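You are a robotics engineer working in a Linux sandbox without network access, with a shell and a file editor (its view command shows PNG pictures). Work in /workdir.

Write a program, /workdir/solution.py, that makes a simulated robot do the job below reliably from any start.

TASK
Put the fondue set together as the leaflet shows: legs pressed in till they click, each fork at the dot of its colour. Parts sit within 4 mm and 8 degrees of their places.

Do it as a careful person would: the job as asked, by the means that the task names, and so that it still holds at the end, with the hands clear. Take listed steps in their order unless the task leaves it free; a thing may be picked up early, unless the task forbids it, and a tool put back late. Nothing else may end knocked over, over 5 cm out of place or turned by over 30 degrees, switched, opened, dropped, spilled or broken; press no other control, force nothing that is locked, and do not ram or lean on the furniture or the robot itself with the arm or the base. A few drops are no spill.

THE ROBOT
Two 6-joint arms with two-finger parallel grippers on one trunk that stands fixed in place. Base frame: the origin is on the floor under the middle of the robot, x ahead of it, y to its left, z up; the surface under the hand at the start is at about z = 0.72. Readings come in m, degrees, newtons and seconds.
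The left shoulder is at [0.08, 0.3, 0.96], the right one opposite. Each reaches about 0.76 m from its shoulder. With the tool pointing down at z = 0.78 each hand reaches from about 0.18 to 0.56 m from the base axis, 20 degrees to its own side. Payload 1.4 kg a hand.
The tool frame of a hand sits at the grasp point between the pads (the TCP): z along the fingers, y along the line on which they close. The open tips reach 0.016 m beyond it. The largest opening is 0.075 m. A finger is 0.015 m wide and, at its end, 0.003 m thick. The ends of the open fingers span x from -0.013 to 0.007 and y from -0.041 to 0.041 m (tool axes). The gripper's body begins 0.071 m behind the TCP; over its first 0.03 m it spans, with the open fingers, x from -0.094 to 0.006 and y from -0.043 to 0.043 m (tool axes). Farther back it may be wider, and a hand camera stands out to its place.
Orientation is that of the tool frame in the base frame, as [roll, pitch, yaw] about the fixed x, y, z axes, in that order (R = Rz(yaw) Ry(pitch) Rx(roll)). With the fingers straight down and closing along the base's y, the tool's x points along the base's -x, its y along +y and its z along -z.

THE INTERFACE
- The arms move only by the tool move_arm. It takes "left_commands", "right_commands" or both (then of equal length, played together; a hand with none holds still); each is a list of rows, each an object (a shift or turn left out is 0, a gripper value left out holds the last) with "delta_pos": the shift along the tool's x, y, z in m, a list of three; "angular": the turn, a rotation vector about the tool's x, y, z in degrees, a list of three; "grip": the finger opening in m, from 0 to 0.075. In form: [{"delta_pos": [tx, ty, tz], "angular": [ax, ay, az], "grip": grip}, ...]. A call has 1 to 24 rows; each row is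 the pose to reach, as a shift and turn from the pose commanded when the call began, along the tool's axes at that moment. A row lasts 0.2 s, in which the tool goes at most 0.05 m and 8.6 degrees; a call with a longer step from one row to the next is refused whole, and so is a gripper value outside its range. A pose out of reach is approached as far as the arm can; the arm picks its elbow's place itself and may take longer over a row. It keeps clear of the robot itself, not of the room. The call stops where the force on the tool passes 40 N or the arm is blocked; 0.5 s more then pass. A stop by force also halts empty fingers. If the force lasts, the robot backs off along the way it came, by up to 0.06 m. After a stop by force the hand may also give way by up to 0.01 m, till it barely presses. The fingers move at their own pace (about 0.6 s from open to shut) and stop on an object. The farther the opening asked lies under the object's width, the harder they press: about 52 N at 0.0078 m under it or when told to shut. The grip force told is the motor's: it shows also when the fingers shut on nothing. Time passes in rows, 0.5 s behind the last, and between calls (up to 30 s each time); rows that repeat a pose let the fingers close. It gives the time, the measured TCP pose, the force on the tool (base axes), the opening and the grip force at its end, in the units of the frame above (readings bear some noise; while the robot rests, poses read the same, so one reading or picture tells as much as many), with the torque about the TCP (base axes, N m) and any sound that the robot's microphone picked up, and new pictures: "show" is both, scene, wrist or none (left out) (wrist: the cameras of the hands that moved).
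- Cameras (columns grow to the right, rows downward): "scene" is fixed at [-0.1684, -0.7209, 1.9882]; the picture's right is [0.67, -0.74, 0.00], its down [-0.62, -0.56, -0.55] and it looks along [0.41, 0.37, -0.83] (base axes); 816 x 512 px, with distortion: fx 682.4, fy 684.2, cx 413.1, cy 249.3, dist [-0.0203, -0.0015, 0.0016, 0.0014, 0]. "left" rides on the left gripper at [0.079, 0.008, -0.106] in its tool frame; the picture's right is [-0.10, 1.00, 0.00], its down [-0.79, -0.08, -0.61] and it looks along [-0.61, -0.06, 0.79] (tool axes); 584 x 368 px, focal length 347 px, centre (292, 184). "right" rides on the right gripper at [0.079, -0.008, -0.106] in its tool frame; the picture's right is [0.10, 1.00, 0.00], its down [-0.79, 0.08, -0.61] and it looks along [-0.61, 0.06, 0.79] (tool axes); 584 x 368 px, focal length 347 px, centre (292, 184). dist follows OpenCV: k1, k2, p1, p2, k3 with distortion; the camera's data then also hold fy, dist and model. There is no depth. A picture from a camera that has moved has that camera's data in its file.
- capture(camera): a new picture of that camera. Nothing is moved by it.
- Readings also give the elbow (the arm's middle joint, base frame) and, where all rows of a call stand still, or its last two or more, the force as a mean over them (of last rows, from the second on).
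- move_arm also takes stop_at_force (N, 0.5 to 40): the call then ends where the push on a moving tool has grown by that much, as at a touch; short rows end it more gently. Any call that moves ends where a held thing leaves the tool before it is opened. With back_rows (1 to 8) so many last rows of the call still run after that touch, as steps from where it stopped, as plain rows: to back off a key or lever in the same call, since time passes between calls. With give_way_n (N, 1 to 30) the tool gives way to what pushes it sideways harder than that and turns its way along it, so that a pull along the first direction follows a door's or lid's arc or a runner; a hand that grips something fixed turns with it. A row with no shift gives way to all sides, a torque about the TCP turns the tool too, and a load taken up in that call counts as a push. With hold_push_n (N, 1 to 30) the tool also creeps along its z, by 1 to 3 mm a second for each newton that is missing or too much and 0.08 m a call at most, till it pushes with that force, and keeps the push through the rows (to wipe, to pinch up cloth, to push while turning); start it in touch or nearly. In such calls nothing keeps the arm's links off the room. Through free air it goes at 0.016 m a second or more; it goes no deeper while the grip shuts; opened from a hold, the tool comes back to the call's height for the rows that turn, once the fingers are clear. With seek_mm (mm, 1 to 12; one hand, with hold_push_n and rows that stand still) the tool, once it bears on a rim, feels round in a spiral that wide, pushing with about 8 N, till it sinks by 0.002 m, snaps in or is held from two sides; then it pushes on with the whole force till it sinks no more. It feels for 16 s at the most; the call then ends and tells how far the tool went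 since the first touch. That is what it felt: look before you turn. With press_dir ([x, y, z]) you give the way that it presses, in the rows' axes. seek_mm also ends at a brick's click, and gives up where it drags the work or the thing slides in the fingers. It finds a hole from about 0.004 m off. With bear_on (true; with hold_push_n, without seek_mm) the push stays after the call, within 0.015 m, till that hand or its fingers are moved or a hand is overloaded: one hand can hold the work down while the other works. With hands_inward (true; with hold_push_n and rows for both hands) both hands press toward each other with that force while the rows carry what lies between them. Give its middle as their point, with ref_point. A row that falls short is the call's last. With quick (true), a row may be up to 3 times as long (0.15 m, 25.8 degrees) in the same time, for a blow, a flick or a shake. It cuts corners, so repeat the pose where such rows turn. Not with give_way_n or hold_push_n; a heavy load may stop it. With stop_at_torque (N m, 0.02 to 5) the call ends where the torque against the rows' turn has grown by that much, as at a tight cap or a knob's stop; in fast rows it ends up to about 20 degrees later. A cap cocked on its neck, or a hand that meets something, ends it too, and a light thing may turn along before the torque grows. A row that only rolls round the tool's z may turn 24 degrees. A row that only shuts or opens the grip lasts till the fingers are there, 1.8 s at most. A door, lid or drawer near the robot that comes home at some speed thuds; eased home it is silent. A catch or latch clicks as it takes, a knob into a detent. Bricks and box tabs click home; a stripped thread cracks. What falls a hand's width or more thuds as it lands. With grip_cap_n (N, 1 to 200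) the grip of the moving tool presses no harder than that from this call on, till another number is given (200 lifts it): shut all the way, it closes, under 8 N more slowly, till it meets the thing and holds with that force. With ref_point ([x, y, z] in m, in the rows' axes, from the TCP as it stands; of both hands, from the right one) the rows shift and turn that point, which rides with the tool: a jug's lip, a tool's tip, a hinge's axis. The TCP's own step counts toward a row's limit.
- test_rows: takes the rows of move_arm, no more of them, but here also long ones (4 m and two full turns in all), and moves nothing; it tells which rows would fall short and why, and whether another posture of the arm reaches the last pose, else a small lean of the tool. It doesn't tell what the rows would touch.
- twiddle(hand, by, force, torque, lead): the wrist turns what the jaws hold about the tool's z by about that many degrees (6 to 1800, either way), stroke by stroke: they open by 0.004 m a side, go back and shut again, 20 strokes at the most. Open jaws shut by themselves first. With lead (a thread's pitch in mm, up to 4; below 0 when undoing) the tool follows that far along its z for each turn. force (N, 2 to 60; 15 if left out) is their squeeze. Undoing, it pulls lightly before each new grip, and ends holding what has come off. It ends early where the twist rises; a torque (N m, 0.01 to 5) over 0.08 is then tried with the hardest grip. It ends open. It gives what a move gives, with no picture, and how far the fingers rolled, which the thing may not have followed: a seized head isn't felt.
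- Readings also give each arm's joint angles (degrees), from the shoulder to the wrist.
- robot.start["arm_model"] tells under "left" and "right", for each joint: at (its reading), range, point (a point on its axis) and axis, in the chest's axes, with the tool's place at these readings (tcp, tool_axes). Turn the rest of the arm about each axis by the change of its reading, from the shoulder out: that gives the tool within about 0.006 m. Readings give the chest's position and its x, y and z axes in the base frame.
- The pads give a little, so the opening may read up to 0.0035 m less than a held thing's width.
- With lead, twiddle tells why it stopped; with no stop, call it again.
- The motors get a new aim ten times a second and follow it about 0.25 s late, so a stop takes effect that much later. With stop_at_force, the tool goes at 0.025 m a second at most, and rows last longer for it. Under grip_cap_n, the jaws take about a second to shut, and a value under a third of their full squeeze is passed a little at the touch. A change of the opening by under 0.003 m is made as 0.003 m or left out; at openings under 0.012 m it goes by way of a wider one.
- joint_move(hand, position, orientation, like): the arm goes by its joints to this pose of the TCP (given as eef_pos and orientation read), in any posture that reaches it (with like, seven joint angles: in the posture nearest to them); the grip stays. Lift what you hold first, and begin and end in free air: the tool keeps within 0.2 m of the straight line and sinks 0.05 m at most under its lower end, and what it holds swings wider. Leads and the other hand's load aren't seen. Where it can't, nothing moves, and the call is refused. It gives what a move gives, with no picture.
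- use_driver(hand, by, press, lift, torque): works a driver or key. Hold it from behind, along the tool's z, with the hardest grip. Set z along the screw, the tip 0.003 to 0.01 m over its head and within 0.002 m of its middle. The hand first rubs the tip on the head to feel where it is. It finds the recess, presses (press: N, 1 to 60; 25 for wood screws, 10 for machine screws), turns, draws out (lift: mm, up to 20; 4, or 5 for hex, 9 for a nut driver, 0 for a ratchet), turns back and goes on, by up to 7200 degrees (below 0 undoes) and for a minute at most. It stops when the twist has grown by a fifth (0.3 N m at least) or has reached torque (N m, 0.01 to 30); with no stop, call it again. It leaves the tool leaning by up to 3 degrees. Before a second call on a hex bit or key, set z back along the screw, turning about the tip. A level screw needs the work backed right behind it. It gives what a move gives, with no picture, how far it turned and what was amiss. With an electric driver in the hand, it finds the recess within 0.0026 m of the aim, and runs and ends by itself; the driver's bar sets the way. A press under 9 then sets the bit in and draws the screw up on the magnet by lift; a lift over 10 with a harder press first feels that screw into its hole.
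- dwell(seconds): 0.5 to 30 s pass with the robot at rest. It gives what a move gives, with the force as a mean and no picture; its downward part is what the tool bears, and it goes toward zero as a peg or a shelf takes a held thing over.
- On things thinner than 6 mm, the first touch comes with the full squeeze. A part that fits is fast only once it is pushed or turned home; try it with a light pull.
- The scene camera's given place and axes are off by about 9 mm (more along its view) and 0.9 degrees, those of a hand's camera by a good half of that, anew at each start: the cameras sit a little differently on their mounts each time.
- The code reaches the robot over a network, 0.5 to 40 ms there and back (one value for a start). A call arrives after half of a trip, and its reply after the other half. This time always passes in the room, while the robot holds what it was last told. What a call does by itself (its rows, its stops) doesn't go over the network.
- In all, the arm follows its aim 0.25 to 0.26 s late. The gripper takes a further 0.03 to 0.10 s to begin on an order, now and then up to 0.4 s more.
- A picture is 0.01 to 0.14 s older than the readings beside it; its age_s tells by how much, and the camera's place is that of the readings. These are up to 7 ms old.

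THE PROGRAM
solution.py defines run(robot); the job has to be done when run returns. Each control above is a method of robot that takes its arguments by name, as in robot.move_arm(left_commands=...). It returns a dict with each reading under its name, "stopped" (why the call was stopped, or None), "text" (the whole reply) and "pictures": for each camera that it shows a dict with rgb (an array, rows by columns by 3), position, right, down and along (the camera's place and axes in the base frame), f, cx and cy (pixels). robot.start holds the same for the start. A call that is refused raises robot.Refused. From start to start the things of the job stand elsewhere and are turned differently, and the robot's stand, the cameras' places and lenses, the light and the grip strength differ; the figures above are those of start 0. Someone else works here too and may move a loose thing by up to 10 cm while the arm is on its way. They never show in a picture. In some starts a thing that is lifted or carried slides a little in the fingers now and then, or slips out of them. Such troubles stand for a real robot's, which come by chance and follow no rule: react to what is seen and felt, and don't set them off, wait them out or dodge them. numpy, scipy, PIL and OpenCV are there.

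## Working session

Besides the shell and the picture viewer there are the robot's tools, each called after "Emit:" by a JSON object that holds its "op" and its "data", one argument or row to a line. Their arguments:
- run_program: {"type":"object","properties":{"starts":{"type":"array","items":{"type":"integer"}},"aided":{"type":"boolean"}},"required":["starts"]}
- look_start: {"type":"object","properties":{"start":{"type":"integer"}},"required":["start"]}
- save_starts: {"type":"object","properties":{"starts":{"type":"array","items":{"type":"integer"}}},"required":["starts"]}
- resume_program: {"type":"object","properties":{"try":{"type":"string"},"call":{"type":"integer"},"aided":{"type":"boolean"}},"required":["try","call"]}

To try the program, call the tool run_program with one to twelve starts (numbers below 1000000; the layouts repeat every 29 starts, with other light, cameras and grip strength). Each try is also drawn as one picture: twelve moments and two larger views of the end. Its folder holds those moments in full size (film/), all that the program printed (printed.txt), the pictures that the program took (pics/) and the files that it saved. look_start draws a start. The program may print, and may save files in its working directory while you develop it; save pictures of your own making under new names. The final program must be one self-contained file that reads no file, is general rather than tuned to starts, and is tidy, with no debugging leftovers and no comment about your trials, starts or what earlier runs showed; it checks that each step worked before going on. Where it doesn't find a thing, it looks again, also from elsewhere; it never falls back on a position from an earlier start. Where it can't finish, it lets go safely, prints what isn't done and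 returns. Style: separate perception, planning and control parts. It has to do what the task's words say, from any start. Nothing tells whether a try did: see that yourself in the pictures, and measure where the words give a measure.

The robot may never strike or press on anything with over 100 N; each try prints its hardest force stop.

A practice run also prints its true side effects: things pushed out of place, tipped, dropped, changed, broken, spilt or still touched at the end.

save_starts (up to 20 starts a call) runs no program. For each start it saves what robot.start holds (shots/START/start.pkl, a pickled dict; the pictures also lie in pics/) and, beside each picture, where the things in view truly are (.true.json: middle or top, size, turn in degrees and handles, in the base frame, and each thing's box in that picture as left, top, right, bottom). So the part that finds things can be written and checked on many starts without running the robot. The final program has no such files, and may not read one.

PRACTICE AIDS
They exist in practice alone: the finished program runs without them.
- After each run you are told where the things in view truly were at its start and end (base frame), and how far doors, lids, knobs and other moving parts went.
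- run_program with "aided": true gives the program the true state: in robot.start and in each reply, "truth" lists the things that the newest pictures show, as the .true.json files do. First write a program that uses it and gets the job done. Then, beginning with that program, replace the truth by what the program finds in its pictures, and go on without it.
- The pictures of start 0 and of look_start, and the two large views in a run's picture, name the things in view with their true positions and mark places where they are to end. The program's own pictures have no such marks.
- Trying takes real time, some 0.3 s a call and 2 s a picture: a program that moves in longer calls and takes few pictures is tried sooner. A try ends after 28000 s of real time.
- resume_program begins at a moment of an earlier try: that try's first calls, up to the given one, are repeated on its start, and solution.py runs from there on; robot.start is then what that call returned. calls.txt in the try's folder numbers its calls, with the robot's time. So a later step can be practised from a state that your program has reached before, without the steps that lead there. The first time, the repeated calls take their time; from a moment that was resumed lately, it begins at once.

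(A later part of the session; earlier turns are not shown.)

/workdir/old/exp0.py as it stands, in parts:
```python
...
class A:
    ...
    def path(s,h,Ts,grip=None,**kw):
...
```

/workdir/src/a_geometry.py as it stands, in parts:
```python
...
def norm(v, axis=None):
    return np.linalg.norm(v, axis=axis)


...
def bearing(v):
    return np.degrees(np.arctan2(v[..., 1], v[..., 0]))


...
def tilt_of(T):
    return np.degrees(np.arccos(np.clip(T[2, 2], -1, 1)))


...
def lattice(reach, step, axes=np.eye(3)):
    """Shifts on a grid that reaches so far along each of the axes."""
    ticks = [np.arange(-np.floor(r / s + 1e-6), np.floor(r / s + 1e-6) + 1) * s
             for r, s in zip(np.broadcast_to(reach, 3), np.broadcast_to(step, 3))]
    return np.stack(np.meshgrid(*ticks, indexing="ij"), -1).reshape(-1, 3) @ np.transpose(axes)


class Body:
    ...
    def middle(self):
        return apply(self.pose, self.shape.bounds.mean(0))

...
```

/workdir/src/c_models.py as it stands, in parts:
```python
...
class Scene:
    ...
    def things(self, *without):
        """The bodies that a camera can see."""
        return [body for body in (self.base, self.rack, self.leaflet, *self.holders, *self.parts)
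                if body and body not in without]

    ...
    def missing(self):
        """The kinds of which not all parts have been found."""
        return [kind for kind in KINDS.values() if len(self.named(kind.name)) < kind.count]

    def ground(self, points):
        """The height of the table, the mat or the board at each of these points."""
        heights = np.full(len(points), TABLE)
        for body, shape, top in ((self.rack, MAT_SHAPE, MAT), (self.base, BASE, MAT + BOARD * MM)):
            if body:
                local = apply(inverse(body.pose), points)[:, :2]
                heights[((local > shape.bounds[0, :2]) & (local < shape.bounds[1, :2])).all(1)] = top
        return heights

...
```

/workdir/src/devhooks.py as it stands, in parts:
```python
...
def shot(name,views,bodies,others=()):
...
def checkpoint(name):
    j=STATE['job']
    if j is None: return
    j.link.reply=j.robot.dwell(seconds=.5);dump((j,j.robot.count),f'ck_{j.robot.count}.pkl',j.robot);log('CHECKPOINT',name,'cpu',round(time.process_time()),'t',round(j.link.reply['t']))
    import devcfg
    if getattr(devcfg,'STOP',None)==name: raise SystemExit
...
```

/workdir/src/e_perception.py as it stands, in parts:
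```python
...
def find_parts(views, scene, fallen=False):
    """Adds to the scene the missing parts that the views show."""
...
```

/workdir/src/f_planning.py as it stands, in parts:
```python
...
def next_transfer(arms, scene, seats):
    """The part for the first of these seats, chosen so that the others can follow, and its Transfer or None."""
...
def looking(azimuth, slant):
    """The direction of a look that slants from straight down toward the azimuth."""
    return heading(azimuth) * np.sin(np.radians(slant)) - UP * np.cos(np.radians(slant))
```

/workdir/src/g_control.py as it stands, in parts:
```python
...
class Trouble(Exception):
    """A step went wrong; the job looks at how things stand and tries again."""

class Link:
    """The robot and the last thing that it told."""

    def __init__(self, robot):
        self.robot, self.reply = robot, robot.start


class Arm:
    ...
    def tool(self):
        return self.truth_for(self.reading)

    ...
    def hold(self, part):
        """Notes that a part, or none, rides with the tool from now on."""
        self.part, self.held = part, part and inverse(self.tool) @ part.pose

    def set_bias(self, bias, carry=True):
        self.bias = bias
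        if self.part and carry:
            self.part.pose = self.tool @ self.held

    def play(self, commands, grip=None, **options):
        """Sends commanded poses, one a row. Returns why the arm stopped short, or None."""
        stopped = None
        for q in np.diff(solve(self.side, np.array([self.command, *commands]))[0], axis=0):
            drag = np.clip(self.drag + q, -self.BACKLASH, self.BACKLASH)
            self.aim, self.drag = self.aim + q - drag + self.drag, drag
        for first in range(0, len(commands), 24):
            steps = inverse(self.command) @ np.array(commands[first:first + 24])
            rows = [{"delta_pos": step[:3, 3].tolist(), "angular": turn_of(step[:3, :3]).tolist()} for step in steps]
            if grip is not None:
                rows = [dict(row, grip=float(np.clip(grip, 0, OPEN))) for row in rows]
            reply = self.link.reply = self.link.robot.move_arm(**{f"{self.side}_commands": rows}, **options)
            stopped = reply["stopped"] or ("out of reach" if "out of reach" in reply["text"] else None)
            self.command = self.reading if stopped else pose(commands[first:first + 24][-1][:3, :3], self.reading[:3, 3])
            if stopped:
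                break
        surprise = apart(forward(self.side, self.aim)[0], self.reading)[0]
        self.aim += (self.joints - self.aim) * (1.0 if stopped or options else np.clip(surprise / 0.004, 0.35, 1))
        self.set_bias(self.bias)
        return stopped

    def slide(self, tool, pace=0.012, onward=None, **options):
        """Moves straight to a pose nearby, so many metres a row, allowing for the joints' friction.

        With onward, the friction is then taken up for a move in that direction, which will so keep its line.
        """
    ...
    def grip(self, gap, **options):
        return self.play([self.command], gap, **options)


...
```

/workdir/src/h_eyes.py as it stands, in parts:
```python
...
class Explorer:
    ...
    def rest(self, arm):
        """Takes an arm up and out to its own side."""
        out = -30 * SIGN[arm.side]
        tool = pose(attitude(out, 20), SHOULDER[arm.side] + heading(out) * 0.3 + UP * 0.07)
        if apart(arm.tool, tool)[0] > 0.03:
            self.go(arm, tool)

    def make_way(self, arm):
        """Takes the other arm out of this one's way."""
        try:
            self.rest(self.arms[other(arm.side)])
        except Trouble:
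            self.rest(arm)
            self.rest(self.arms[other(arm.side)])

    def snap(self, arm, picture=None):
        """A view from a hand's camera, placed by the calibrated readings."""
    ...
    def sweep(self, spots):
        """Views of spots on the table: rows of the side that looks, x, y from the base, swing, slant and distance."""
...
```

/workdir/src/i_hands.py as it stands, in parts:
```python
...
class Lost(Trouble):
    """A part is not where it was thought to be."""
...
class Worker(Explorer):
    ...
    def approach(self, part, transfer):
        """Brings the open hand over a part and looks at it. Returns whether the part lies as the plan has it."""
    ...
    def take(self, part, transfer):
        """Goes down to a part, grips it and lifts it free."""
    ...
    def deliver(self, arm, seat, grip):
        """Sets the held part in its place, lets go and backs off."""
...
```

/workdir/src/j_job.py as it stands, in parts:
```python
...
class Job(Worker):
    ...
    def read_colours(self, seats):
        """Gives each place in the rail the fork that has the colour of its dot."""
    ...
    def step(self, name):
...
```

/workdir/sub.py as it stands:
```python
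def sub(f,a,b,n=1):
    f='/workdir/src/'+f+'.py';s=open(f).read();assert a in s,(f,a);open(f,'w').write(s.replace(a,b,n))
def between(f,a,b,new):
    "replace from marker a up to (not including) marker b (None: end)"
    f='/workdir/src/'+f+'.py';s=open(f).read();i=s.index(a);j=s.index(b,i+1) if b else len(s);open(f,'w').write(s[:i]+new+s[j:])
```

```bash
cd /workdir; cat src/h_eyes.py src/i_hands.py src/j_job.py
```

```text
from e_perception import *
from g_control import *

# =============================================================================
# Control: going places and looking at things
# =============================================================================

TALL, SMALL = 0.945, 0.785        # heights that nothing on the table, and no loose part but the pot, reaches
SWEEPS = [[("left", 0.33, 0.43, 0, 15, 0.36), ("left", 0.5, 0.42, 0, 30, 0.36), ("left", 0.7, 0.38, 0, 45, 0.36),
           ("left", 0.7, 0.18, 0, 45, 0.36), ("left", 0.68, 0, 0, 50, 0.36), ("right", 0.68, -0.02, 0, 42, 0.36),
           ("right", 0.66, -0.24, 0, 40, 0.36), ("right", 0.5, -0.44, 0, 30, 0.36), ("right", 0.33, -0.48, 0, 20, 0.36)],
          [("right", 0.3, -0.53, -20, 15, 0.3), ("right", 0.45, -0.53, 10, 25, 0.3), ("right", 0.21, -0.3, -50, 15, 0.25),
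           ("right", 0.21, -0.05, 20, 25, 0.25), ("right", 0.66, -0.1, 0, 30, 0.27), ("left", 0.7, 0.05, 0, 40, 0.27),
           ("left", 0.21, 0.15, -20, 25, 0.25), ("left", 0.22, 0.3, -50, 15, 0.25)]]


class Explorer:
    """Moves the arms round what is known of the table, and keeps that knowledge fresh."""

    def __init__(self, robot):
        self.robot, self.link, self.scene = robot, Link(robot), Scene()
        self.arms = {side: Arm(self.link, side) for side in SIDES}

    def room(self, arm):
        """What an arm has to keep clear of; while things are missing, it keeps above them."""
        missing = self.scene.missing()
        floor = TALL if not self.scene.rack else 0.82 if KINDS["pot"] in missing else SMALL if missing else TABLE
        return Room([*self.scene.obstacles(arm.part), *self.arms[other(arm.side)].space()], floor)

    def go(self, arm, tool):
        """Brings the tool to a pose by a clear way."""
        if apart(arm.tool, tool)[0] > 0.08:
            arm.set_bias(np.zeros(6))
        load = arm.part and apply(arm.held, arm.part.shape.skin)
        cruise = 0.775 + arm.tool[2, 3] - arm.part.skin[:, 2].min() if arm.part else 0.81
        corners = route(arm, tool, self.room(arm), arm.gap, load, cruise)
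        if corners is None:
            raise Trouble(f"no clear way for the {arm.side} arm")
        arm.travel(corners, 0.025 if arm.part else 0.035)

    def rest(self, arm):
        """Takes an arm up and out to its own side."""
        out = -30 * SIGN[arm.side]
        tool = pose(attitude(out, 20), SHOULDER[arm.side] + heading(out) * 0.3 + UP * 0.07)
        if apart(arm.tool, tool)[0] > 0.03:
            self.go(arm, tool)

    def make_way(self, arm):
        """Takes the other arm out of this one's way."""
        try:
            self.rest(self.arms[other(arm.side)])
        except Trouble:
            self.rest(arm)
            self.rest(self.arms[other(arm.side)])

    def snap(self, arm, picture=None):
        """A view from a hand's camera, placed by the calibrated readings."""
        picture = picture or self.robot.capture(camera=arm.side)["pictures"][arm.side]
        camera, neighbour = arm.tool @ arm.mount, self.arms[other(arm.side)].body()
        view = View(picture, camera, [(hand_solid(arm.gap), inverse(arm.mount), 1.2 * MM), (TRUNK.shape, inverse(camera), 0),
                                      (neighbour.shape, inverse(camera) @ neighbour.pose, 2 * MM)], arm.wood)
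        view.tag = (self.robot.count, arm.side)  # dev
        return view

    def aim(self, arm, target, distance, direction, *without):
        """Points a hand's camera at a spot, or at some points. Returns whether it could."""
        screens = [*self.scene.things(*without), self.arms[other(arm.side)].body()] if self.scene.rack else ()
        for tool in viewpoints(arm, np.atleast_2d(target), self.room(arm), distance, direction, screens):
            try:
                self.go(arm, tool)
                return True
            except Trouble:
                continue
        return False

    def sight_base(self, arm, view):
        """Adds to an arm's calibration from a view of the base."""
        covariance = orient(view, [self.scene.base], 0.04)
        if covariance is not None:
            arm.calibration.note(arm.reading, view.pose, covariance)
            learn([a.calibration for a in self.arms.values()], self.scene.base)

    def calibrate(self):
        """Finds the base, and from views of it the errors of both arms. Returns the views."""
        left, right = self.arms["left"], self.arms["right"]
        for arm in (left, right):
            arm.calibration.mount = find_mount(arm.side, self.robot.start["pictures"][arm.side], arm.gap)
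        views = [(arm, arm.reading, self.snap(arm, self.robot.start["pictures"][arm.side])) for arm in (left, right)]
        view = views[-1][2]
        for y, swing in ((-0.1, 0), (0.0, 20), (-0.2, -20), (0.1, 0), (-0.1, 30), (None, None)):
            self.scene.base = find_base(view)
            if self.scene.base or y is None:
                break
            self.aim(right, np.array([0.43, y, MAT]), 0.42, looking(25 + swing, 35))
            view = self.snap(right)
        if not self.scene.base:
            raise Trouble("the base is not to be seen")
        self.sight_base(right, view)
        for arm in (right, left):
            self.make_way(arm)
            wishes = [(0, 0, 0, 35), (20, 0, 40, 45), (20, 0, -40, 45), (60, 0, 0, 65), (-50, 70, -15, 15),
                      (-50, -70, 20, 25), (40, 60, 20, 55), (40, -60, -20, 55), (0, 0, 15, 25), (0, 0, -15, 50)]
            for x, y, swing, slant in wishes:
                target = apply(self.scene.base.pose, np.array([x, y, BOARD]) * MM)
                out = bearing(target - SHOULDER[arm.side])
                if len(arm.calibration.sightings) < 7 and self.aim(arm, target, 0.34, looking(out + swing, slant)):
                    views.append((arm, arm.reading, self.snap(arm)))
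                    self.sight_base(arm, views[-1][2])
            if len(arm.calibration.sightings) < 4:
                raise Trouble(f"the {arm.side} camera does not make out the base")
        for arm in (left, right):
            arm.wood = table_tint([view for owner, _, view in views if owner is arm], self.scene.base)
        for arm, reading, view in views:
            view.pose, view.wood = arm.truth_for(reading) @ arm.mount, arm.wood
        return [view for _, _, view in views]

    def sweep(self, spots):
        """Views of spots on the table: rows of the side that looks, x, y from the base, swing, slant and distance."""
        views = []
        for side, x, y, swing, slant, distance in spots:
            arm, target = self.arms[side], np.array([x, self.scene.base.place[1] + y, MAT])
            self.make_way(arm)
            if self.aim(arm, target, distance, looking(bearing(target - SHOULDER[side]) + swing, slant)):
                views.append(self.snap(arm))
        return views

    def survey(self):
        """Finds everything, looking into more corners as long as something is missing."""
        views = self.calibrate()
        for spots in SWEEPS:
            views += self.sweep(spots)
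            if not self.scene.rack:
                find_fixtures(views, self.scene)
            if self.scene.rack:
                find_parts(views, self.scene)
            if not self.scene.missing():
                break
        return views
from h_eyes import *

# =============================================================================
# Control: taking a part and setting it in its place
# =============================================================================

HOVER = 0.0025            # how far over the lip of its place a part is lined up


class Lost(Trouble):
    """A part is not where it was thought to be."""

    def __init__(self, part, why):
        super().__init__(why)
        self.part = part


class Worker(Explorer):
    """Handles one part at a time."""

    def look(self, arm, reach=0.006):
        """A view from a hand's camera. Where it shows the base, that corrects what is thought of the arm."""
        view = self.snap(arm)
        anchors = [body for body in self.scene.assembly() if body is not arm.part]
        if orient(view, anchors, reach, self.scene.things()) is not None:
            arm.set_bias(step_between(arm.calibration.truth(arm.reading), view.pose @ inverse(arm.mount)))
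        return view

    def inspect(self, arm, part, reach):
        """Finds anew, with a hand's camera, a part that the hand is about to take."""
        by_base = BASE.distance(apply(inverse(self.scene.base.pose), [part.middle]))[0] < 0.05
        view, before = self.look(arm) if by_base else self.snap(arm), part.pose
        share = track([view], part, self.scene.things(), (reach, reach, 0.004), 8)
        log('inspect', part.name, share, 'moved', (part.place - before[:3, 3]) / MM, 'tilt', tilt_of(part.pose), 'bias', arm.bias[:3] / MM)  # dev
        shot('inspect', [view], [part, self.scene.base], self.scene.things())  # dev
        if share is not None and share < 0.4:
            part.pose = before
            raise Lost(part, f"the {part.name} is not where it was")

    def approach(self, part, transfer):
        """Brings the open hand over a part and looks at it. Returns whether the part lies as the plan has it."""
        arm, stop, before = self.arms[transfer.side], transfer.take, part.pose
        self.make_way(arm)
        arm.grip(stop.gap)
        self.go(arm, shifted(stop.tool, stop.away))
        self.inspect(arm, part, 0.01)
        stop.tool = part.pose @ inverse(before) @ stop.tool
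        return apart(before, part.pose)[0] < 0.003 and before[:3, 2] @ part.pose[:3, 2] > np.cos(np.radians(3))

    def take(self, part, transfer):
        """Goes down to a part, grips it and lifts it free."""
        arm, stop = self.arms[transfer.side], transfer.take
        hold = inverse(part.pose) @ stop.tool
        arm.settle(shifted(stop.tool, stop.away), 0.002, tries=2)
        arm.follow(shifted(stop.tool, unit(stop.away) * 0.008))
        self.inspect(arm, part, 0.004)
        arm.settle(part.pose @ hold, MM)
        log('at grip', (arm.tool[:3, 3] - (part.pose @ hold)[:3, 3]) / MM, arm.force)  # dev
        arm.grip(0)
        log('gap', arm.gap / MM, transfer.grip.width / MM, arm.told('grip_force'), arm.force)  # dev
        if not -0.0055 < arm.gap - transfer.grip.width < 0.003:
            arm.grip(stop.gap)
            arm.follow(shifted(arm.tool, stop.away))
            raise Lost(part, f"the fingers did not close on the {part.name}")
        arm.hold(part)
        arm.held[1, 3] -= (arm.held @ transfer.grip.tool)[1, 3]
        part.seat, part.stuck = None, 0.0
        arm.follow(shifted(arm.tool, stop.lift))
        self.measure(arm, [self.snap(arm)])

    def measure(self, arm, views, bearers=()):
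        """Finds how the held part sits in the fingers, and where the parts that are to bear it stand."""
        part, things, before = arm.part, self.scene.things(), arm.held
        turned = [arm.tool @ pose(rot_y(angle)) @ arm.held for angle in (-12, -6, 6, 12)]
        expected = part.pose
        share = track(views, part, things, 0.006, 4, turned)
        if share is None or share < 0.35:
            part.pose = expected
        else:
            priors = {part: (expected, spread(3, 4)), **{body: (body.pose, spread((1, 1, 0.7), 0.7)) for body in bearers}}
            if len(views) > 1:
                priors.update({view: (view.pose, spread(1.5, 0.3)) for view in views})
            fit(list(product(views, {part, self.scene.base, *bearers})), priors, things, (1.5, 1, 1))
            arm.set_bias(step_between(arm.calibration.truth(arm.reading), views[0].pose @ inverse(arm.mount)), False)
            arm.hold(part)
        log('measure', len(views), share, 'slid', (arm.held - before)[:3, 3] / MM, turn_of(arm.held[:3, :3] @ before[:3, :3].T), 'bias', arm.bias[:3] / MM, 'gap', arm.gap / MM)  # dev
        shot('measure', views, [part, self.scene.base, *bearers], things)  # dev
        return share

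    def deliver(self, arm, seat, grip):
        """Sets the held part in its place, lets go and backs off."""
        part, eye = arm.part, self.arms[other(arm.side)]
        stop = seat_station(arm, seat, self.scene.obstacles(part), [Grip(inverse(arm.held), grip.width, 0)]).best(0)
        if not stop:
            raise Trouble(f"the {part.name} cannot be put in as it sits in the fingers")
        fitting = Fitting(self, arm, seat, stop)
        self.go(arm, fitting.goal(seat.clear + 0.008))
        arm.claims = [stop.tool, shifted(stop.tool, stop.away)]
        try:
            fitting.put_in()
            arm.hold(None)
            arm.grip(stop.gap)
            arm.follow(shifted(arm.tool, stop.away))
        finally:
            arm.claims = []
        is_home = fitting.is_home()
        self.make_way(arm)
        if not is_home:
            raise Trouble(f"the {part.name} did not stay in its place")
        part.seat = seat


class Fitting:
    """One hand puts a part into its place while the other one's camera watches."""

    def __init__(self, worker, arm, seat, stop):
        self.worker, self.arm, self.seat, self.part, self.kind = worker, arm, seat, arm.part, seat.kind
        self.eye, self.watching = worker.arms[other(arm.side)], False
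        self.spin = inverse(seat.pose) @ stop.tool @ arm.held
        self.bearers = worker.scene.named("leg") if self.kind.name == "ring" else [seat.bearer][seat.bearer is seat.base:]
        self.foot = UP * self.kind.shape.bounds[0, 2]

    def goal(self, height):
        """The tool's pose with the part so high over its place."""
        return raised(self.seat.pose @ self.spin, height) @ inverse(self.arm.held)

    @property
    def offset(self):
        """From its place to the part's lower end."""
        return apply(self.part.pose, self.foot) - apply(self.seat.pose, self.foot)

    def watch(self, slant):
        """Points the free hand's camera at where the part meets its place. Returns whether it could."""
        skin = self.part.skin
        rim = skin[skin[:, 2] < skin[:, 2].min() + 0.008]
        rim = rim[::max(1, len(rim) // 12)]
        points = np.vstack([rim, rim - UP * (self.offset[2] - self.kind.depth)])
        direction = looking(bearing(points.mean(0) - SHOULDER[self.eye.side]), slant)
        moved = self.worker.aim(self.eye, points, 0.17 + 0.6 * np.ptp(rim[:, 0]), direction, self.part, self.seat.bearer)
        self.watching |= moved
        return moved

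    def views(self):
        return [self.worker.look(arm) for arm in (self.arm, self.eye)[:1 + self.watching]]

    def line_up(self, attempt):
        """Brings the part just over the lip of its place, by what the cameras show."""
        arm, levers = self.arm, self.foot[None]
        if self.kind.name == "ring":
            levers = np.insert(np.subtract(SOCKETS, CENTRE) * MM, 2, 0, axis=1)
        for n in range(3):
            views = self.views()
            if self.kind.name == "fork" and n == 0 and self.watch(50 if attempt % 2 else 85):
                views.append(self.worker.look(self.eye))
            self.worker.measure(arm, views, self.bearers)
            miss = norm(self.offset[:2])
            log('hover', self.offset / MM, 'tilt', tilt_of(self.part.pose))  # dev
            if miss > 0.003:
                arm.slide(self.goal(self.offset[2]))
            arm.settle(self.goal(self.kind.depth + HOVER), 0.15 * MM + 0.3 * self.kind.play, apply(arm.held, levers), 6, -UP)
            log('settled', self.offset / MM, 'tilt', tilt_of(self.part.pose), arm.force)  # dev
            if (n or attempt) and miss < 0.003:
                return

    def lower(self):
        """Lets the part down with a light push, wiggling it if it rests on the lip. Returns whether it went in."""
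        arm, depth = self.arm, self.kind.depth
        arm.press(4, 6 + int(min(depth, 0.025) / 0.0016))
        log('pressed', self.offset / MM, 'tilt', tilt_of(self.part.pose), arm.force)  # dev
        if self.offset[2] > depth - min(0.006, 0.8 * depth):
            arm.press(3, 22, 0.003)
            log('wiggled', self.offset / MM, 'tilt', tilt_of(self.part.pose), arm.force)  # dev
        if self.offset[2] > depth - min(0.006, 0.6 * depth):
            return False
        if self.kind.name == "fork":
            arm.follow(self.goal(0.004))
        if self.offset[2] > 0.001:
            arm.press(4, 6 + int(self.offset[2] / 0.0016))
            log('pressed', self.offset / MM, 'tilt', tilt_of(self.part.pose), arm.force)  # dev
        if self.kind.name == "leg":
            arm.press(28, 10)
            log('clicked', self.offset / MM, 'tilt', tilt_of(self.part.pose), arm.force, arm.link.reply['text'][-200:] if 'click' in arm.link.reply['text'] else 'NO CLICK')  # dev
        self.worker.measure(arm, self.views(), self.bearers)
        log('down', self.offset / MM, 'tilt', tilt_of(self.part.pose))  # dev
        return self.offset[2] < 0.0025

    def put_in(self):
        self.watch(50)
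        for attempt in range(5):
            self.line_up(attempt)
            if self.lower():
                return
            self.arm.follow(raised(self.arm.tool, self.kind.depth + HOVER + 0.002 - self.offset[2]))
        raise Trouble(f"the {self.part.name} does not go into its place")

    def is_home(self):
        """Whether the part, let go, is seen to sit in its place."""
        views, scene = self.views(), self.worker.scene
        share = track(views, self.part, scene.things(), 0.005, 4, [self.seat.pose @ self.spin])
        log('PLACED', self.part.name, share, self.offset / MM, 'tilt', tilt_of(self.part.pose), 'yaw', wrap(yaw_of(self.part.pose) - yaw_of(self.seat.pose)))  # dev
        shot('placed', views, [self.part, scene.base, *self.bearers], scene.things())  # dev
        return share is None or share > 0.35 and norm(self.offset) < 0.0036 and tilt_of(self.part.pose) < 5
from i_hands import *

# =============================================================================
# Control: the job, step by step
# =============================================================================


class Job(Worker):
    """Puts the set together."""

    def __init__(self, robot):
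        super().__init__(robot)
        self.seats = {}

    def read_colours(self, seats):
        """Gives each place in the rail the fork that has the colour of its dot."""
        arm, scene, forks = self.arms["right"], self.scene, self.scene.named("fork")
        self.make_way(arm)
        caps = np.array([apply(fork.pose, UP * 0.075) for fork in forks])
        self.aim(arm, caps, 0.27, looking(yaw_of(scene.rack.pose) - 60, 55), *forks)
        view = self.snap(arm)
        rack = Body(FULL_RACK, scene.rack.pose)
        orient(view, [rack], 0.008)
        caps = [cap_tint(view, fork, [b for b in scene.things() if b is not fork]) for fork in forks]
        shot('caps', [view], [rack])  # dev
        self.aim(arm, np.array([apply(on_base(scene.base, dot, RAIL + 1), (0, 0, 0)) for dot in DOTS]), 0.27,
                 looking(yaw_of(scene.base.pose), 45))
        view = self.look(arm)
        dots = [dot_tint(view, scene.base, dot, scene.things()) for dot in DOTS]
        shot('dots', [view], [scene.base])  # dev
        log('caps', np.array(caps) * 10, 'dots', np.array(dots) * 10)  # dev
        for seat, k in zip(seats, match_colours(caps, dots)):
            seat.wants = forks[k]
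        log(match_colours(caps, dots))  # dev

    def step(self, name):
        if name not in self.seats:
            seats = self.scene.seats(name)
            if name == "fork":
                self.read_colours(seats)
            self.seats[name] = sorted(seats, key=lambda seat: -seat.at[0] if name != "fork" else -seat.at[1])
        again = False
        while True:
            seats = [seat for seat in self.seats[name] if all(part.seat is not seat for part in self.scene.parts)]
            if not seats:
                return
            part, transfer = next_transfer(list(self.arms.values()), self.scene, seats)
            if not transfer:
                raise Trouble(f"no way to bring the {name}")
            log('====', name, transfer.side, transfer.cost, 'from', part.place / MM, 'lean', 180 - tilt_of(transfer.take.tool), 'grip', transfer.grip.tool[:3, 3] / MM, 'open', transfer.take.gap / MM)  # dev
            if not self.approach(part, transfer) and not again:
                again = True
                continue
            again = False
            self.take(part, transfer)
            self.deliver(self.arms[transfer.side], seats[0], transfer.grip)
            checkpoint(name)  # dev

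    def run(self):
        if not self.scene.base:  # dev
            views = self.survey()
            shot('survey', views, self.scene.things())  # dev
            log('missing', [k.name for k in self.scene.missing()])  # dev
            checkpoint('survey')  # dev
        for name in STEPS:
            self.step(name)
        for arm in self.arms.values():
            self.rest(arm)
```

View /workdir/start0/pics/000_scene.png

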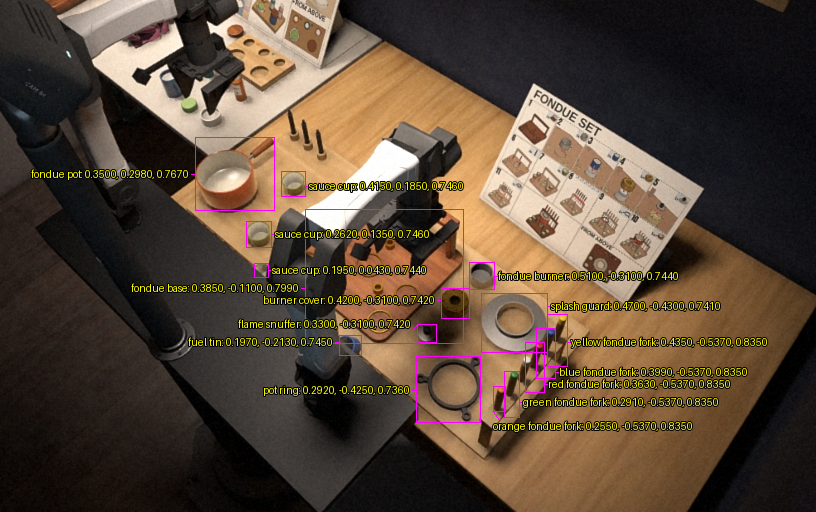

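```bash
cd /workdir; cat layouts.py lg show.py ck.py sub.py | head -120; ls runs/016_start17 runs/015_start17; cat runs/016_start17/log.txt | cut -c1-220 | tail -30
```

```text
import json,glob,numpy as np
NAMES={'fondue base':'base','fondue burner':'burner','fuel tin':'tin','burner cover':'cover','flame snuffer':'snuffer','pot ring':'ring','fondue pot':'pot','splash guard':'guard','sauce cup':'cup'}
def truth(s):
    out=[]
    for st in (s%29,s%29+29):
        for f in glob.glob(f'/workdir/shots/{st}/pics/*.true.json'):
            for t in json.load(open(f))['things']:
                n=NAMES.get(t['name'],t['name'].replace(' fondue',''))
                if not any(m==n and np.linalg.norm(np.subtract(c,t['centre']))<.02 for m,c,_,_ in out): out.append((n,t['centre'],t['yaw'],t['tilt']))
    return out
if __name__=='__main__':
    for s in range(29):
        T=truth(s);f=lambda t:f"{t[1][0]*1000:.0f},{t[1][1]*1000:.0f}"+(f"/{t[3]}" if t[3] else '')
        fk=[t for t in T if t[0]=='orange fork']
        print(s,'rack',f(fk[0]) if fk else '?',' '.join(t[0][:3]+' '+f(t)+(f'@{t[2]+90:.0f}' if t[0] in('base','pot','ring') and t[2]!=-90 else '') for t in sorted(T,key=lambda t:t[0]) if 'fork' not in t[0]))
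#!/bin/bash
# lg RUN [pattern]: condensed log
f=$(ls -d /workdir/runs/$1*|head -1)/log.txt
grep -E "${2:-====|hover|pressed|wiggled|clicked|down|PLACED|Trouble|Error|line [0-9]+|caps|missing}" $f | sed 's/ bias.*//' | cut -c1-${3:-130}
import os;os.environ['OMP_NUM_THREADS']='1'
import sys;sys.path.insert(0,'/workdir/src')
from j_job import *
from tools import draw,mont
import devhooks,glob
np.set_printoptions(precision=2,suppress=True,linewidth=170)
def pixels(d,v): v.rgb=cv2.imdecode(v.rgb,1)
def get(d,n):
    d=glob.glob(f'runs/{d}*')[0] if not d.startswith('runs') else d
    f=glob.glob(f'{d}/shots/{int(n):04d}_*.pkl')[0];V,B,O=devhooks.load(f)
    for v in V: pixels(d,v)
    return V,B,O,os.path.basename(f)[:-4]
if __name__=='__main__':
    # show.py RUN zoom n1 n2 ...   (zoom 1 = whole picture)
    d=sys.argv[1];z=int(sys.argv[2]);ims=[];lab=[]
    for n in sys.argv[3:]:
        V,B,O,name=get(d,n)
        for v in V: ims.append(draw(v,B,O,z,(440,368) if z>1 else None));lab.append(name+v.tag[1][0])
    mont(ims,3 if z>1 else 2,'v/a.png',1,lab)
from show import *
class R: count=0
def job(d,n):
    j=devhooks.load(glob.glob(f'runs/{d}*/ck_{n}.pkl')[0],R())[0];return j
def gaps(j,a,tool=None):
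    r=j.room(a);t=a.tool if tool is None else tool
    out=[(round(Room([b],-9).clearance(a.side,t[None],a.gap)[0]*1000),b.name) for b in r.bodies];return [o for o in out if o[0]<25]
def sub(f,a,b,n=1):
    f='/workdir/src/'+f+'.py';s=open(f).read();assert a in s,(f,a);open(f,'w').write(s.replace(a,b,n))
def between(f,a,b,new):
    "replace from marker a up to (not including) marker b (None: end)"
    f='/workdir/src/'+f+'.py';s=open(f).read();i=s.index(a);j=s.index(b,i+1) if b else len(s);open(f,'w').write(s[:i]+new+s[j:])
runs/015_start17:
calls.txt
ck_110.pkl
ck_192.pkl
ck_234.pkl
ck_79.pkl
film
film.png
log.txt
pics
printed.txt
raw.txt
shots
solution.py
src

runs/016_start17:
calls.txt
film
film.png
log.txt
pics
printed.txt
raw.txt
shots
solution.py
src
[110] ==== cover right 0.35 from [468.1,-309.9,729.5] lean 9.31 grip [-3.6,0.0,22.3] open 75.00
[116] inspect cover 0.63 moved [1.5,-1.7,-0.6] tilt 0.77 bias [0.0,0.0,0.0]
[118] inspect cover 0.67 moved [0.1,-0.8,0.1] tilt 0.87 bias [0.0,0.0,0.0]
[119] at grip [-0.2,-0.2,-0.8] [0.2,0.2,1.8]
[120] gap 58.60 59.00 58.80 [-0.2,-0.4,2.4]
[122] measure 1 0.64 slid [0.8,-0.6,-0.5] [-0.5,0.6,0.1] bias [0.0,0.0,0.0] gap 58.60
[123] Traceback (most recent call last):
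  File "solution.py", line 13, in run
    try: job.run()
         ~~~~~~~^^
  File "/workdir/runs/016_start17/src/j_job.py", line 66, in run
    self.step(name)
    ~~~~~~~~~^^^^^^
  File "/workdir/runs/016_start17/src/j_job.py", line 56, in step
    self.deliver(self.arms[transfer.side], seats[0], transfer.grip)
    ~~~~~~~~~~~~^^^^^^^^^^^^^^^^^^^^^^^^^^^^^^^^^^^^^^^^^^^^^^^^^^^
  File "/workdir/runs/016_start17/src/i_hands.py", line 97, in deliver
    self.go(arm, fitting.goal(seat.clear + 0.008))
    ~~~~~~~^^^^^^^^^^^^^^^^^^^^^^^^^^^^^^^^^^^^^^^
  File "/workdir/runs/016_start17/src/h_eyes.py", line 39, in go
    arm.travel(corners, 0.025 if arm.part else 0.035)
    ~~~~~~~~~~^^^^^^^^^^^^^^^^^^^^^^^^^^^^^^^^^^^^^^^
  File "/workdir/runs/016_start17/src/g_control.py", line 159, in travel
    raise Trouble(f"the {self.side} arm stopped on its way: {stopped}")
g_control.Trouble: the right arm stopped on its way: stopped in row 6 (right hand): the held thing left the tool; the commanded pose is now the measured one
```

```bash
cd /workdir; tail -5 runs/016_start17/raw.txt | cut -c1-900; python3 layouts.py | cut -c1-260
```

```text
117 move_arm {} [('r', 5)] None | t: 215.6 ; left_eef_pos: [0.3234, 0.4456, 1.0287] ; left_force: [1.3, 0.3, -0.9] ; left_finger_gap: 0.0751 ; left_grip_force: 0.2 ; right_eef_pos: [0.468, -0.3098, 0.7597] ; right_force: [-0.4, 0.7, 1.0] ; right_finger_gap: 0.0751 ; right_grip_force: 0.0
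119 move_arm {} [('r', 1)] None | t: 216.4 ; left_eef_pos: [0.3234, 0.4457, 1.0288] ; left_force: [0.3, -0.1, -0.1] ; left_finger_gap: 0.0751 ; left_grip_force: 0.1 ; right_eef_pos: [0.4681, -0.3101, 0.7507] ; right_force: [0.2, 0.2, 1.8] ; right_finger_gap: 0.0751 ; right_grip_force: 0.1
120 move_arm {} [('r', 1)] None | t: 217.9 ; left_eef_pos: [0.3234, 0.4457, 1.0288] ; left_force: [0.0, 0.4, -0.1] ; left_mean force: [0.47, 0.04, -0.3] ; left_finger_gap: 0.0751 ; left_grip_force: 0.1 ; right_eef_pos: [0.4682, -0.3103, 0.7509] ; right_force: [-0.2, -0.4, 2.4] ; right_mean force: [-0.76, -0.15, 2.1] ; right_finger_gap: 0.0586 ; right_grip_force: 58.8
121 move_arm {} [('r', 5)] None | t: 219.4 ; left_eef_pos: [0.3233, 0.4458, 1.0289] ; left_force: [0.6, -0.5, -0.4] ; left_finger_gap: 0.0751 ; left_grip_force: 0.2 ; right_eef_pos: [0.4684, -0.3106, 0.7754] ; right_force: [1.2, -0.5, -1.8] ; right_finger_gap: 0.0586 ; right_grip_force: 59.2
123 move_arm {} [('r', 6)] stopped in row 6 (right hand): the held thing left the tool; the commanded pose is now the measured one | t: 221.9 ; left_eef_pos: [0.3233, 0.4458, 1.029] ; left_force: [0.7, 0.9, 0.0] ; left_finger_gap: 0.0751 ; left_grip_force: 0.1 ; right_eef_pos: [0.4522, -0.3105, 0.864] ; right_force: [2.1, 0.2, -1.1] ; right_finger_gap: 0.0019 ; right_grip_force: 0.0 ; stopped in row 6 (right hand): the held thing left the tool; the commanded pose is now the measured one
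0 rack 255,-537 bas 385,-110 bur 510,-310 cov 420,-310 cup 262,135 cup 195,43/21 cup 415,185 gua 470,-430 pot 350,298@182 rin 292,-425 snu 330,-310 tin 197,-213/26
1 rack 255,-587 bas 385,-160 bur 592,-231/10 cov 590,-393/10 cup 234,63 cup 358,85 cup 709,285 cup 701,131 gua 470,-480 pot 372,233@157 rin 292,-475 snu 371,-639 tin 187,-345/15
2 rack 304,-535 bas 430,-106@1 bur 625,-116/14 cov 467,-306 cup 308,90 cup 409,97 cup 658,84 cup 697,272 gua 518,-426 pot 340,299@234 rin 341,-422@1 snu 361,-297 tin 276,-304
3 rack 305,-537 bas 435,-110 bur 627,-200/15 cov 682,-43 cup 246,128/23 cup 391,115 cup 467,130 cup 686,150 gua 520,-430 pot 449,346@-89 rin 295,-430@4 snu 243,-205/33 tin 448,-316
4 rack 301,-536 bas 426,-108@1 bur 465,-416 cov 557,-334 cup 274,140 cup 363,113 cup 562,111 cup 707,-78 gua 584,-462 pot 423,298@204 rin 337,-424@1 snu 373,-308 tin 311,-308
5 rack 305,-537 bas 435,-110 bur 635,-302/12 cov 470,-310 cup 308,99 cup 383,182 cup 536,101 cup 628,36/18 gua 520,-430 pot 380,354@245 rin 342,-425 snu 242,-283/8 tin 309,-314
6 rack 260,-464 bas 385,-35@1 bur 583,-161/13 cov 422,-235 cup 338,189 cup 417,211 cup 667,-34 cup 232,182 gua 474,-354 pot 322,329@181 rin 296,-352@1 snu 283,-225 tin 191,-243/17
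7 rack 255,-537 bas 385,-110 bur 665,-98 cov 420,-310 cup 304,105 cup 631,-12 cup 714,241 gua 470,-430 pot 247,293@266 rin 292,-425 snu 360,-586 tin 250,-310
8 rack 289,-541 bas 424,-115@-1 bur 617,-160/14 cov 457,-315 cup 276,102 cup 364,136 cup 700,122 cup 737,268 gua 505,-436 pot 370,251@179 rin 328,-429@-1 snu 367,-314 tin 287,-314
9 rack 256,-547 bas 387,-120 bur 512,-320 cov 422,-320 cup 239,101 cup 333,68 cup 627,-56 cup 578,119/21 gua 471,-440 pot 303,289@-42 rin 294,-435 snu 312,-323 tin 209,-199
10 rack 305,-537 bas 435,-110 bur 646,-36 cov 470,-310 cup 305,115 cup 430,94 cup 461,302 cup 606,81 gua 520,-430 pot 313,286@263 rin 342,-425 snu 307,-319 tin 237,-268/16
11 rack 255,-587 bas 385,-160 bur 589,-271/11 cov 420,-360 cup 230,41 cup 352,101 cup 701,141 cup 435,84 gua 535,-427 pot 372,261@-10 rin 293,-475 snu 330,-360 tin 187,-222/15
12 rack 255,-537 bas 385,-110 bur 671,-88 cov 411,-307 cup 197,141/25 cup 339,95 cup 503,143 cup 722,88 gua 470,-430 pot 327,255@180 rin 293,-425 snu 192,-225/8 tin 250,-310
13 rack 255,-487 bas 385,-60 bur 576,-203/16 cov 420,-260 cup 298,153 cup 588,287/13 cup 631,-37 gua 470,-380 pot 339,354@227 rin 283,-387@175 snu 330,-260 tin 206,-217
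14 rack 305,-537 bas 435,-110 bur 685,-73 cov 470,-310 cup 305,115 cup 391,115 cup 705,316 cup 651,159 gua 520,-430 pot 377,255@180 rin 342,-425 snu 263,-300 tin 246,-158/25
15 rack 255,-487 bas 385,-60 bur 547,-252 cov 575,-140/14 cup 228,133 cup 385,183 cup 676,236 cup 707,65 gua 519,-373 pot 352,358@17 rin 292,-375 tin 361,-262
16 rack 305,-587 bas 435,-160 bur 560,-360 cov 470,-360 cup 274,90 cup 421,45 cup 634,-221/14 cup 753,174 gua 520,-480 pot 433,309/8@22 rin 342,-475 snu 324,-367 tin 262,-363
17 rack 305,-537 bas 435,-110 bur 608,-306 cov 470,-310 cup 272,91 cup 365,105 cup 492,129 cup 667,-51 gua 520,-430 pot 403,296@217 rin 342,-425 snu 380,-310 tin 300,-310
18 rack 292,-547 bas 431,-123@-1 bur 552,-326 cov 462,-324 cup 282,100 cup 394,80 cup 690,44 cup 711,-57 gua 509,-445 pot 352,287@201 rin 332,-436@-1 snu 324,-327 tin 238,-327/26
19 rack 343,-527 bas 475,-100 bur 714,-87 cov 509,-300 cup 315,102 cup 469,99 cup 561,100 cup 677,68/14 gua 558,-421 pot 419,265@180 rin 344,-414@264 snu 419,-300 tin 436,-587
20 rack 305,-537 bas 435,-110 bur 640,-299/11 cov 470,-310 cup 259,90 cup 445,151 cup 528,313 cup 712,161 gua 520,-430 pot 337,308@209 rin 319,-437@180 snu 380,-310 tin 245,-185/22
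21 rack 303,-520 bas 430,-92 bur 588,-299 cov 466,-292 cup 276,122 cup 422,126 cup 664,-64 cup 731,209 gua 545,-427 pot 395,293@170 rin 339,-407 snu 238,-163/32 tin 296,-293
22 rack 257,-499 bas 378,-70@1 bur 507,-267 cov 417,-269 cup 334,164 cup 385,245 cup 663,68 cup 574,-48/16 gua 543,-394 pot 260,321@-88 rin 292,-387@1 snu 305,-258 tin 247,-273
23 rack 355,-537 bas 449,-95@-84 bur 681,-256/13 cov 520,-310 cup 339,265 cup 495,124 cup 779,167 cup 636,139 gua 570,-430 pot 497,322@266 rin 392,-425 snu 430,-310 tin 350,-310
24 rack 355,-487 bas 485,-60 bur 688,-282/11 cov 520,-260 cup 318,140 cup 401,155 cup 738,13 cup 654,135 gua 570,-380 pot 388,307@191 rin 392,-375 snu 430,-260 tin 293,-200/20
25 rack 305,-537 bas 435,-110 bur 694,-40 cov 470,-310 cup 265,133 cup 363,127 cup 477,115 cup 717,266 gua 520,-430 pot 409,303@207 rin 342,-425 snu 380,-310 tin 298,-317
26 rack 304,-535 bas 434,-108 bur 652,-81 cov 469,-308 cup 304,117 cup 410,127 cup 693,206 cup 622,115/24 gua 519,-428 pot 397,299@-85 rin 353,-421@182 snu 379,-308 tin 244,-107/22
27 rack 255,-487 bas 385,-60 bur 551,-318 cov 420,-260 cup 235,151 cup 332,158 cup 602,8 cup 748,132 gua 544,-441 pot 292,343@35 rin 292,-375 snu 192,-372/8 tin 266,-267
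28 rack 355,-487 bas 485,-60 bur 682,-214/13 cov 520,-260 cup 500,291 cup 480,167 cup 679,-87/18 cup 660,212 gua 570,-380 pot 346,329@90 rin 360,-399@269 snu 393,-262 tin 318,-255
```

```bash
cd /workdir; cat > /tmp/e.py <<'EOF'
import sys;sys.path.insert(0,'/workdir')
from sub import *
sub('g_control','''class Link:''','''class Lost(Trouble):
    """A part is not where it was thought to be."""

    def __init__(self, part, why):
        super().__init__(why)
        self.part = part


class Link:''')
between('i_hands','class Lost(Trouble):','class Worker','')
sub('g_control','''        self.set_bias(self.bias)
        return stopped
''','''        self.set_bias(self.bias)
        if self.part and "left the tool" in (stopped or ""):
            part = self.part
            self.hold(None)
            raise Lost(part, f"the {part.name} slipped out of the fingers")
        return stopped
''')
sub('h_eyes','''    def survey(self):''','''    def search(self, part):
        """Finds a part again: from several sides where it was last seen, then all over the table."""
        scene, views = self.scene, []
        spot = np.r_[part.middle[:2], scene.ground([part.middle])] + lattice((0.04, 0.04, 0), 0.04)
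        scene.parts.remove(part)
        near, far = sorted(self.arms.values(), key=lambda arm: norm(part.middle - SHOULDER[arm.side]))
        rounds = [[(near, 0, 20, 0.3), (near, 45, 40, 0.3), (near, -45, 40, 0.3)],
                  [(far, 0, 45, 0.3), (far, 30, 30, 0.3), (near, 0, 55, 0.36), (near, 0, 0, 0.24)]]
        try:
            for looks in rounds + SWEEPS:
                if looks in SWEEPS:
                    views += self.sweep(looks)
                else:
                    for arm, swing, slant, distance in looks:
                        self.make_way(arm)
                        if self.aim(arm, spot, distance, looking(bearing(part.middle - SHOULDER[arm.side]) + swing, slant)):
                            views.append(self.snap(arm))
                for fallen in (False, True):
                    find_parts(views, scene, fallen)
                shot('search', views, scene.things())  # dev
                if not scene.missing():
                    part.pose, part.seat, part.stuck = scene.parts.pop().pose, None, 0.0
                    log('FOUND', part.name, part.place / MM, tilt_of(part.pose))  # dev
                    return
            raise Trouble(f"the {part.name} is nowhere to be seen")
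        finally:
            scene.parts.append(part)

    def survey(self):''')
sub('c_models','''        heights = np.full(len(points), TABLE)''','''        heights = np.full(len(points), TABLE)''')
between('j_job','    def step(self, name):',None,'''    def open_seats(self):
        """The places of the first step that is not done."""
        for name in STEPS:
            if name not in self.seats:
                seats = self.scene.seats(name)
                if name == "fork":
                    self.read_colours(seats)
                self.seats[name] = sorted(seats, key=lambda seat: -seat.at[0] if name != "fork" else -seat.at[1])
            seats = [seat for seat in self.seats[name] if all(part.seat is not seat for part in self.scene.parts)]
            if seats:
                return seats
        return []

    def fill(self, seats):
        """Brings a part to the first of these seats."""
        for again in (False, True):
            part, transfer = next_transfer(list(self.arms.values()), self.scene, seats)
            if not transfer:
                raise Trouble(f"no way to bring the {part.name}")
            log('====', part.name, transfer.side, transfer.cost, 'from', part.place / MM, 'lean', 180 - tilt_of(transfer.take.tool), 'grip', transfer.grip.tool[:3, 3] / MM, 'open', transfer.take.gap / MM)  # dev
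            if self.approach(part, transfer):
                break
        self.take(part, transfer)
        self.deliver(self.arms[transfer.side], seats[0], transfer.grip)
        checkpoint(part.name)  # dev

    def recover(self, trouble):
        if isinstance(trouble, Lost):
            self.search(trouble.part)
        else:
            raise trouble

    def run(self):
        if not self.scene.base:  # dev
            views = self.survey()
            shot('survey', views, self.scene.things())  # dev
            log('missing', [k.name for k in self.scene.missing()])  # dev
            checkpoint('survey')  # dev
        for _ in range(30):
            try:
                seats = self.open_seats()
                if not seats:
                    break
                self.fill(seats)
            except Trouble as trouble:
                log('Trouble', trouble)  # dev
                self.recover(trouble)
        for arm in self.arms.values():
            self.rest(arm)
''')
sub('i_hands','''            raise Trouble(f"the {part.name} did not stay in its place")''','''            raise Lost(part, f"the {part.name} did not stay in its place")''')
EOF
python3 /tmp/e.py; cat src/devcfg.py
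```

```text
RESUME="/workdir/runs/015_start17/ck_110.pkl"
STOP=None
def patch(j):
    for a in j.arms.values(): a.claims=[]
```

Emit:
{"op": "resume_program", "data": {
  "try": "015_start17",
  "call": 110
}}

```text
start 17: the program ran to its end; ended at 318 s after 77 calls; force stops 0; side effects: fondue cover is still touched; picture: runs/017_start17/film.png
truly, at the start (base frame, m): fondue base middle [0.435, -0.11, 0.799], turned -90.0 degrees; fondue burner middle [0.608, -0.306, 0.744], turned 147.0 degrees; fuel tin middle [0.3, -0.31, 0.747], turned -90.0 degrees; burner cover middle [0.47, -0.31, 0.742], turned -90.0 degrees; flame snuffer middle [0.38, -0.31, 0.742], turned -90.0 degrees; pot ring middle [0.342, -0.425, 0.736], turned -90.0 degrees; fondue pot middle [0.403, 0.296, 0.767], turned 127.0 degrees; splash guard middle [0.52, -0.43, 0.741], turned -90.0 degrees; sauce cup middle [0.272, 0.091, 0.746], turned 165.0 degrees; sauce cup middle [0.365, 0.105, 0.746], turned 171.0 degrees; sauce cup middle [0.492, 0.129, 0.746], turned 179.0 degrees; sauce cup middle [0.667, -0.051, 0.737], turned -33.0 degrees; red fondue fork middle [0.413, -0.537, 0.835], turned -90.0 degrees; orange fondue fork middle [0.305, -0.537, 0.835], turned -90.0 degrees; yellow fondue fork middle [0.485, -0.537, 0.835], turned -90.0 degrees; green fondue fork middle [0.341, -0.537, 0.835], turned -90.0 degrees
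truly, at the end (base frame, m): fondue base middle [0.435, -0.11, 0.799], turned -90.0 degrees; fondue burner middle [0.417, -0.111, 0.762], turned -179.0 degrees; fuel tin middle [0.417, -0.11, 0.769], turned -70.0 degrees; burner cover middle [0.419, -0.109, 0.794], turned -72.0 degrees; flame snuffer middle [0.38, -0.31, 0.742], turned -90.0 degrees; pot ring middle [0.342, -0.425, 0.736], turned -90.0 degrees; fondue pot middle [0.403, 0.296, 0.767], turned 127.0 degrees; splash guard middle [0.52, -0.43, 0.741], turned -90.0 degrees; sauce cup middle [0.272, 0.091, 0.746], turned 165.0 degrees; sauce cup middle [0.365, 0.105, 0.746], turned 171.0 degrees; sauce cup middle [0.492, 0.129, 0.746], turned 179.0 degrees; sauce cup middle [0.667, -0.051, 0.737], turned -33.0 degrees; red fondue fork middle [0.413, -0.537, 0.835], turned -90.0 degrees; orange fondue fork middle [0.305, -0.537, 0.835], turned -90.0 degrees; yellow fondue fork middle [0.485, -0.537, 0.835], turned -90.0 degrees; green fondue fork middle [0.341, -0.537, 0.835], turned -90.0 degrees
y", line 186, in put_in
    raise Trouble(f"the {self.part.name} does not go into its place")
g_control.Trouble: the cover does not go into its place
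```

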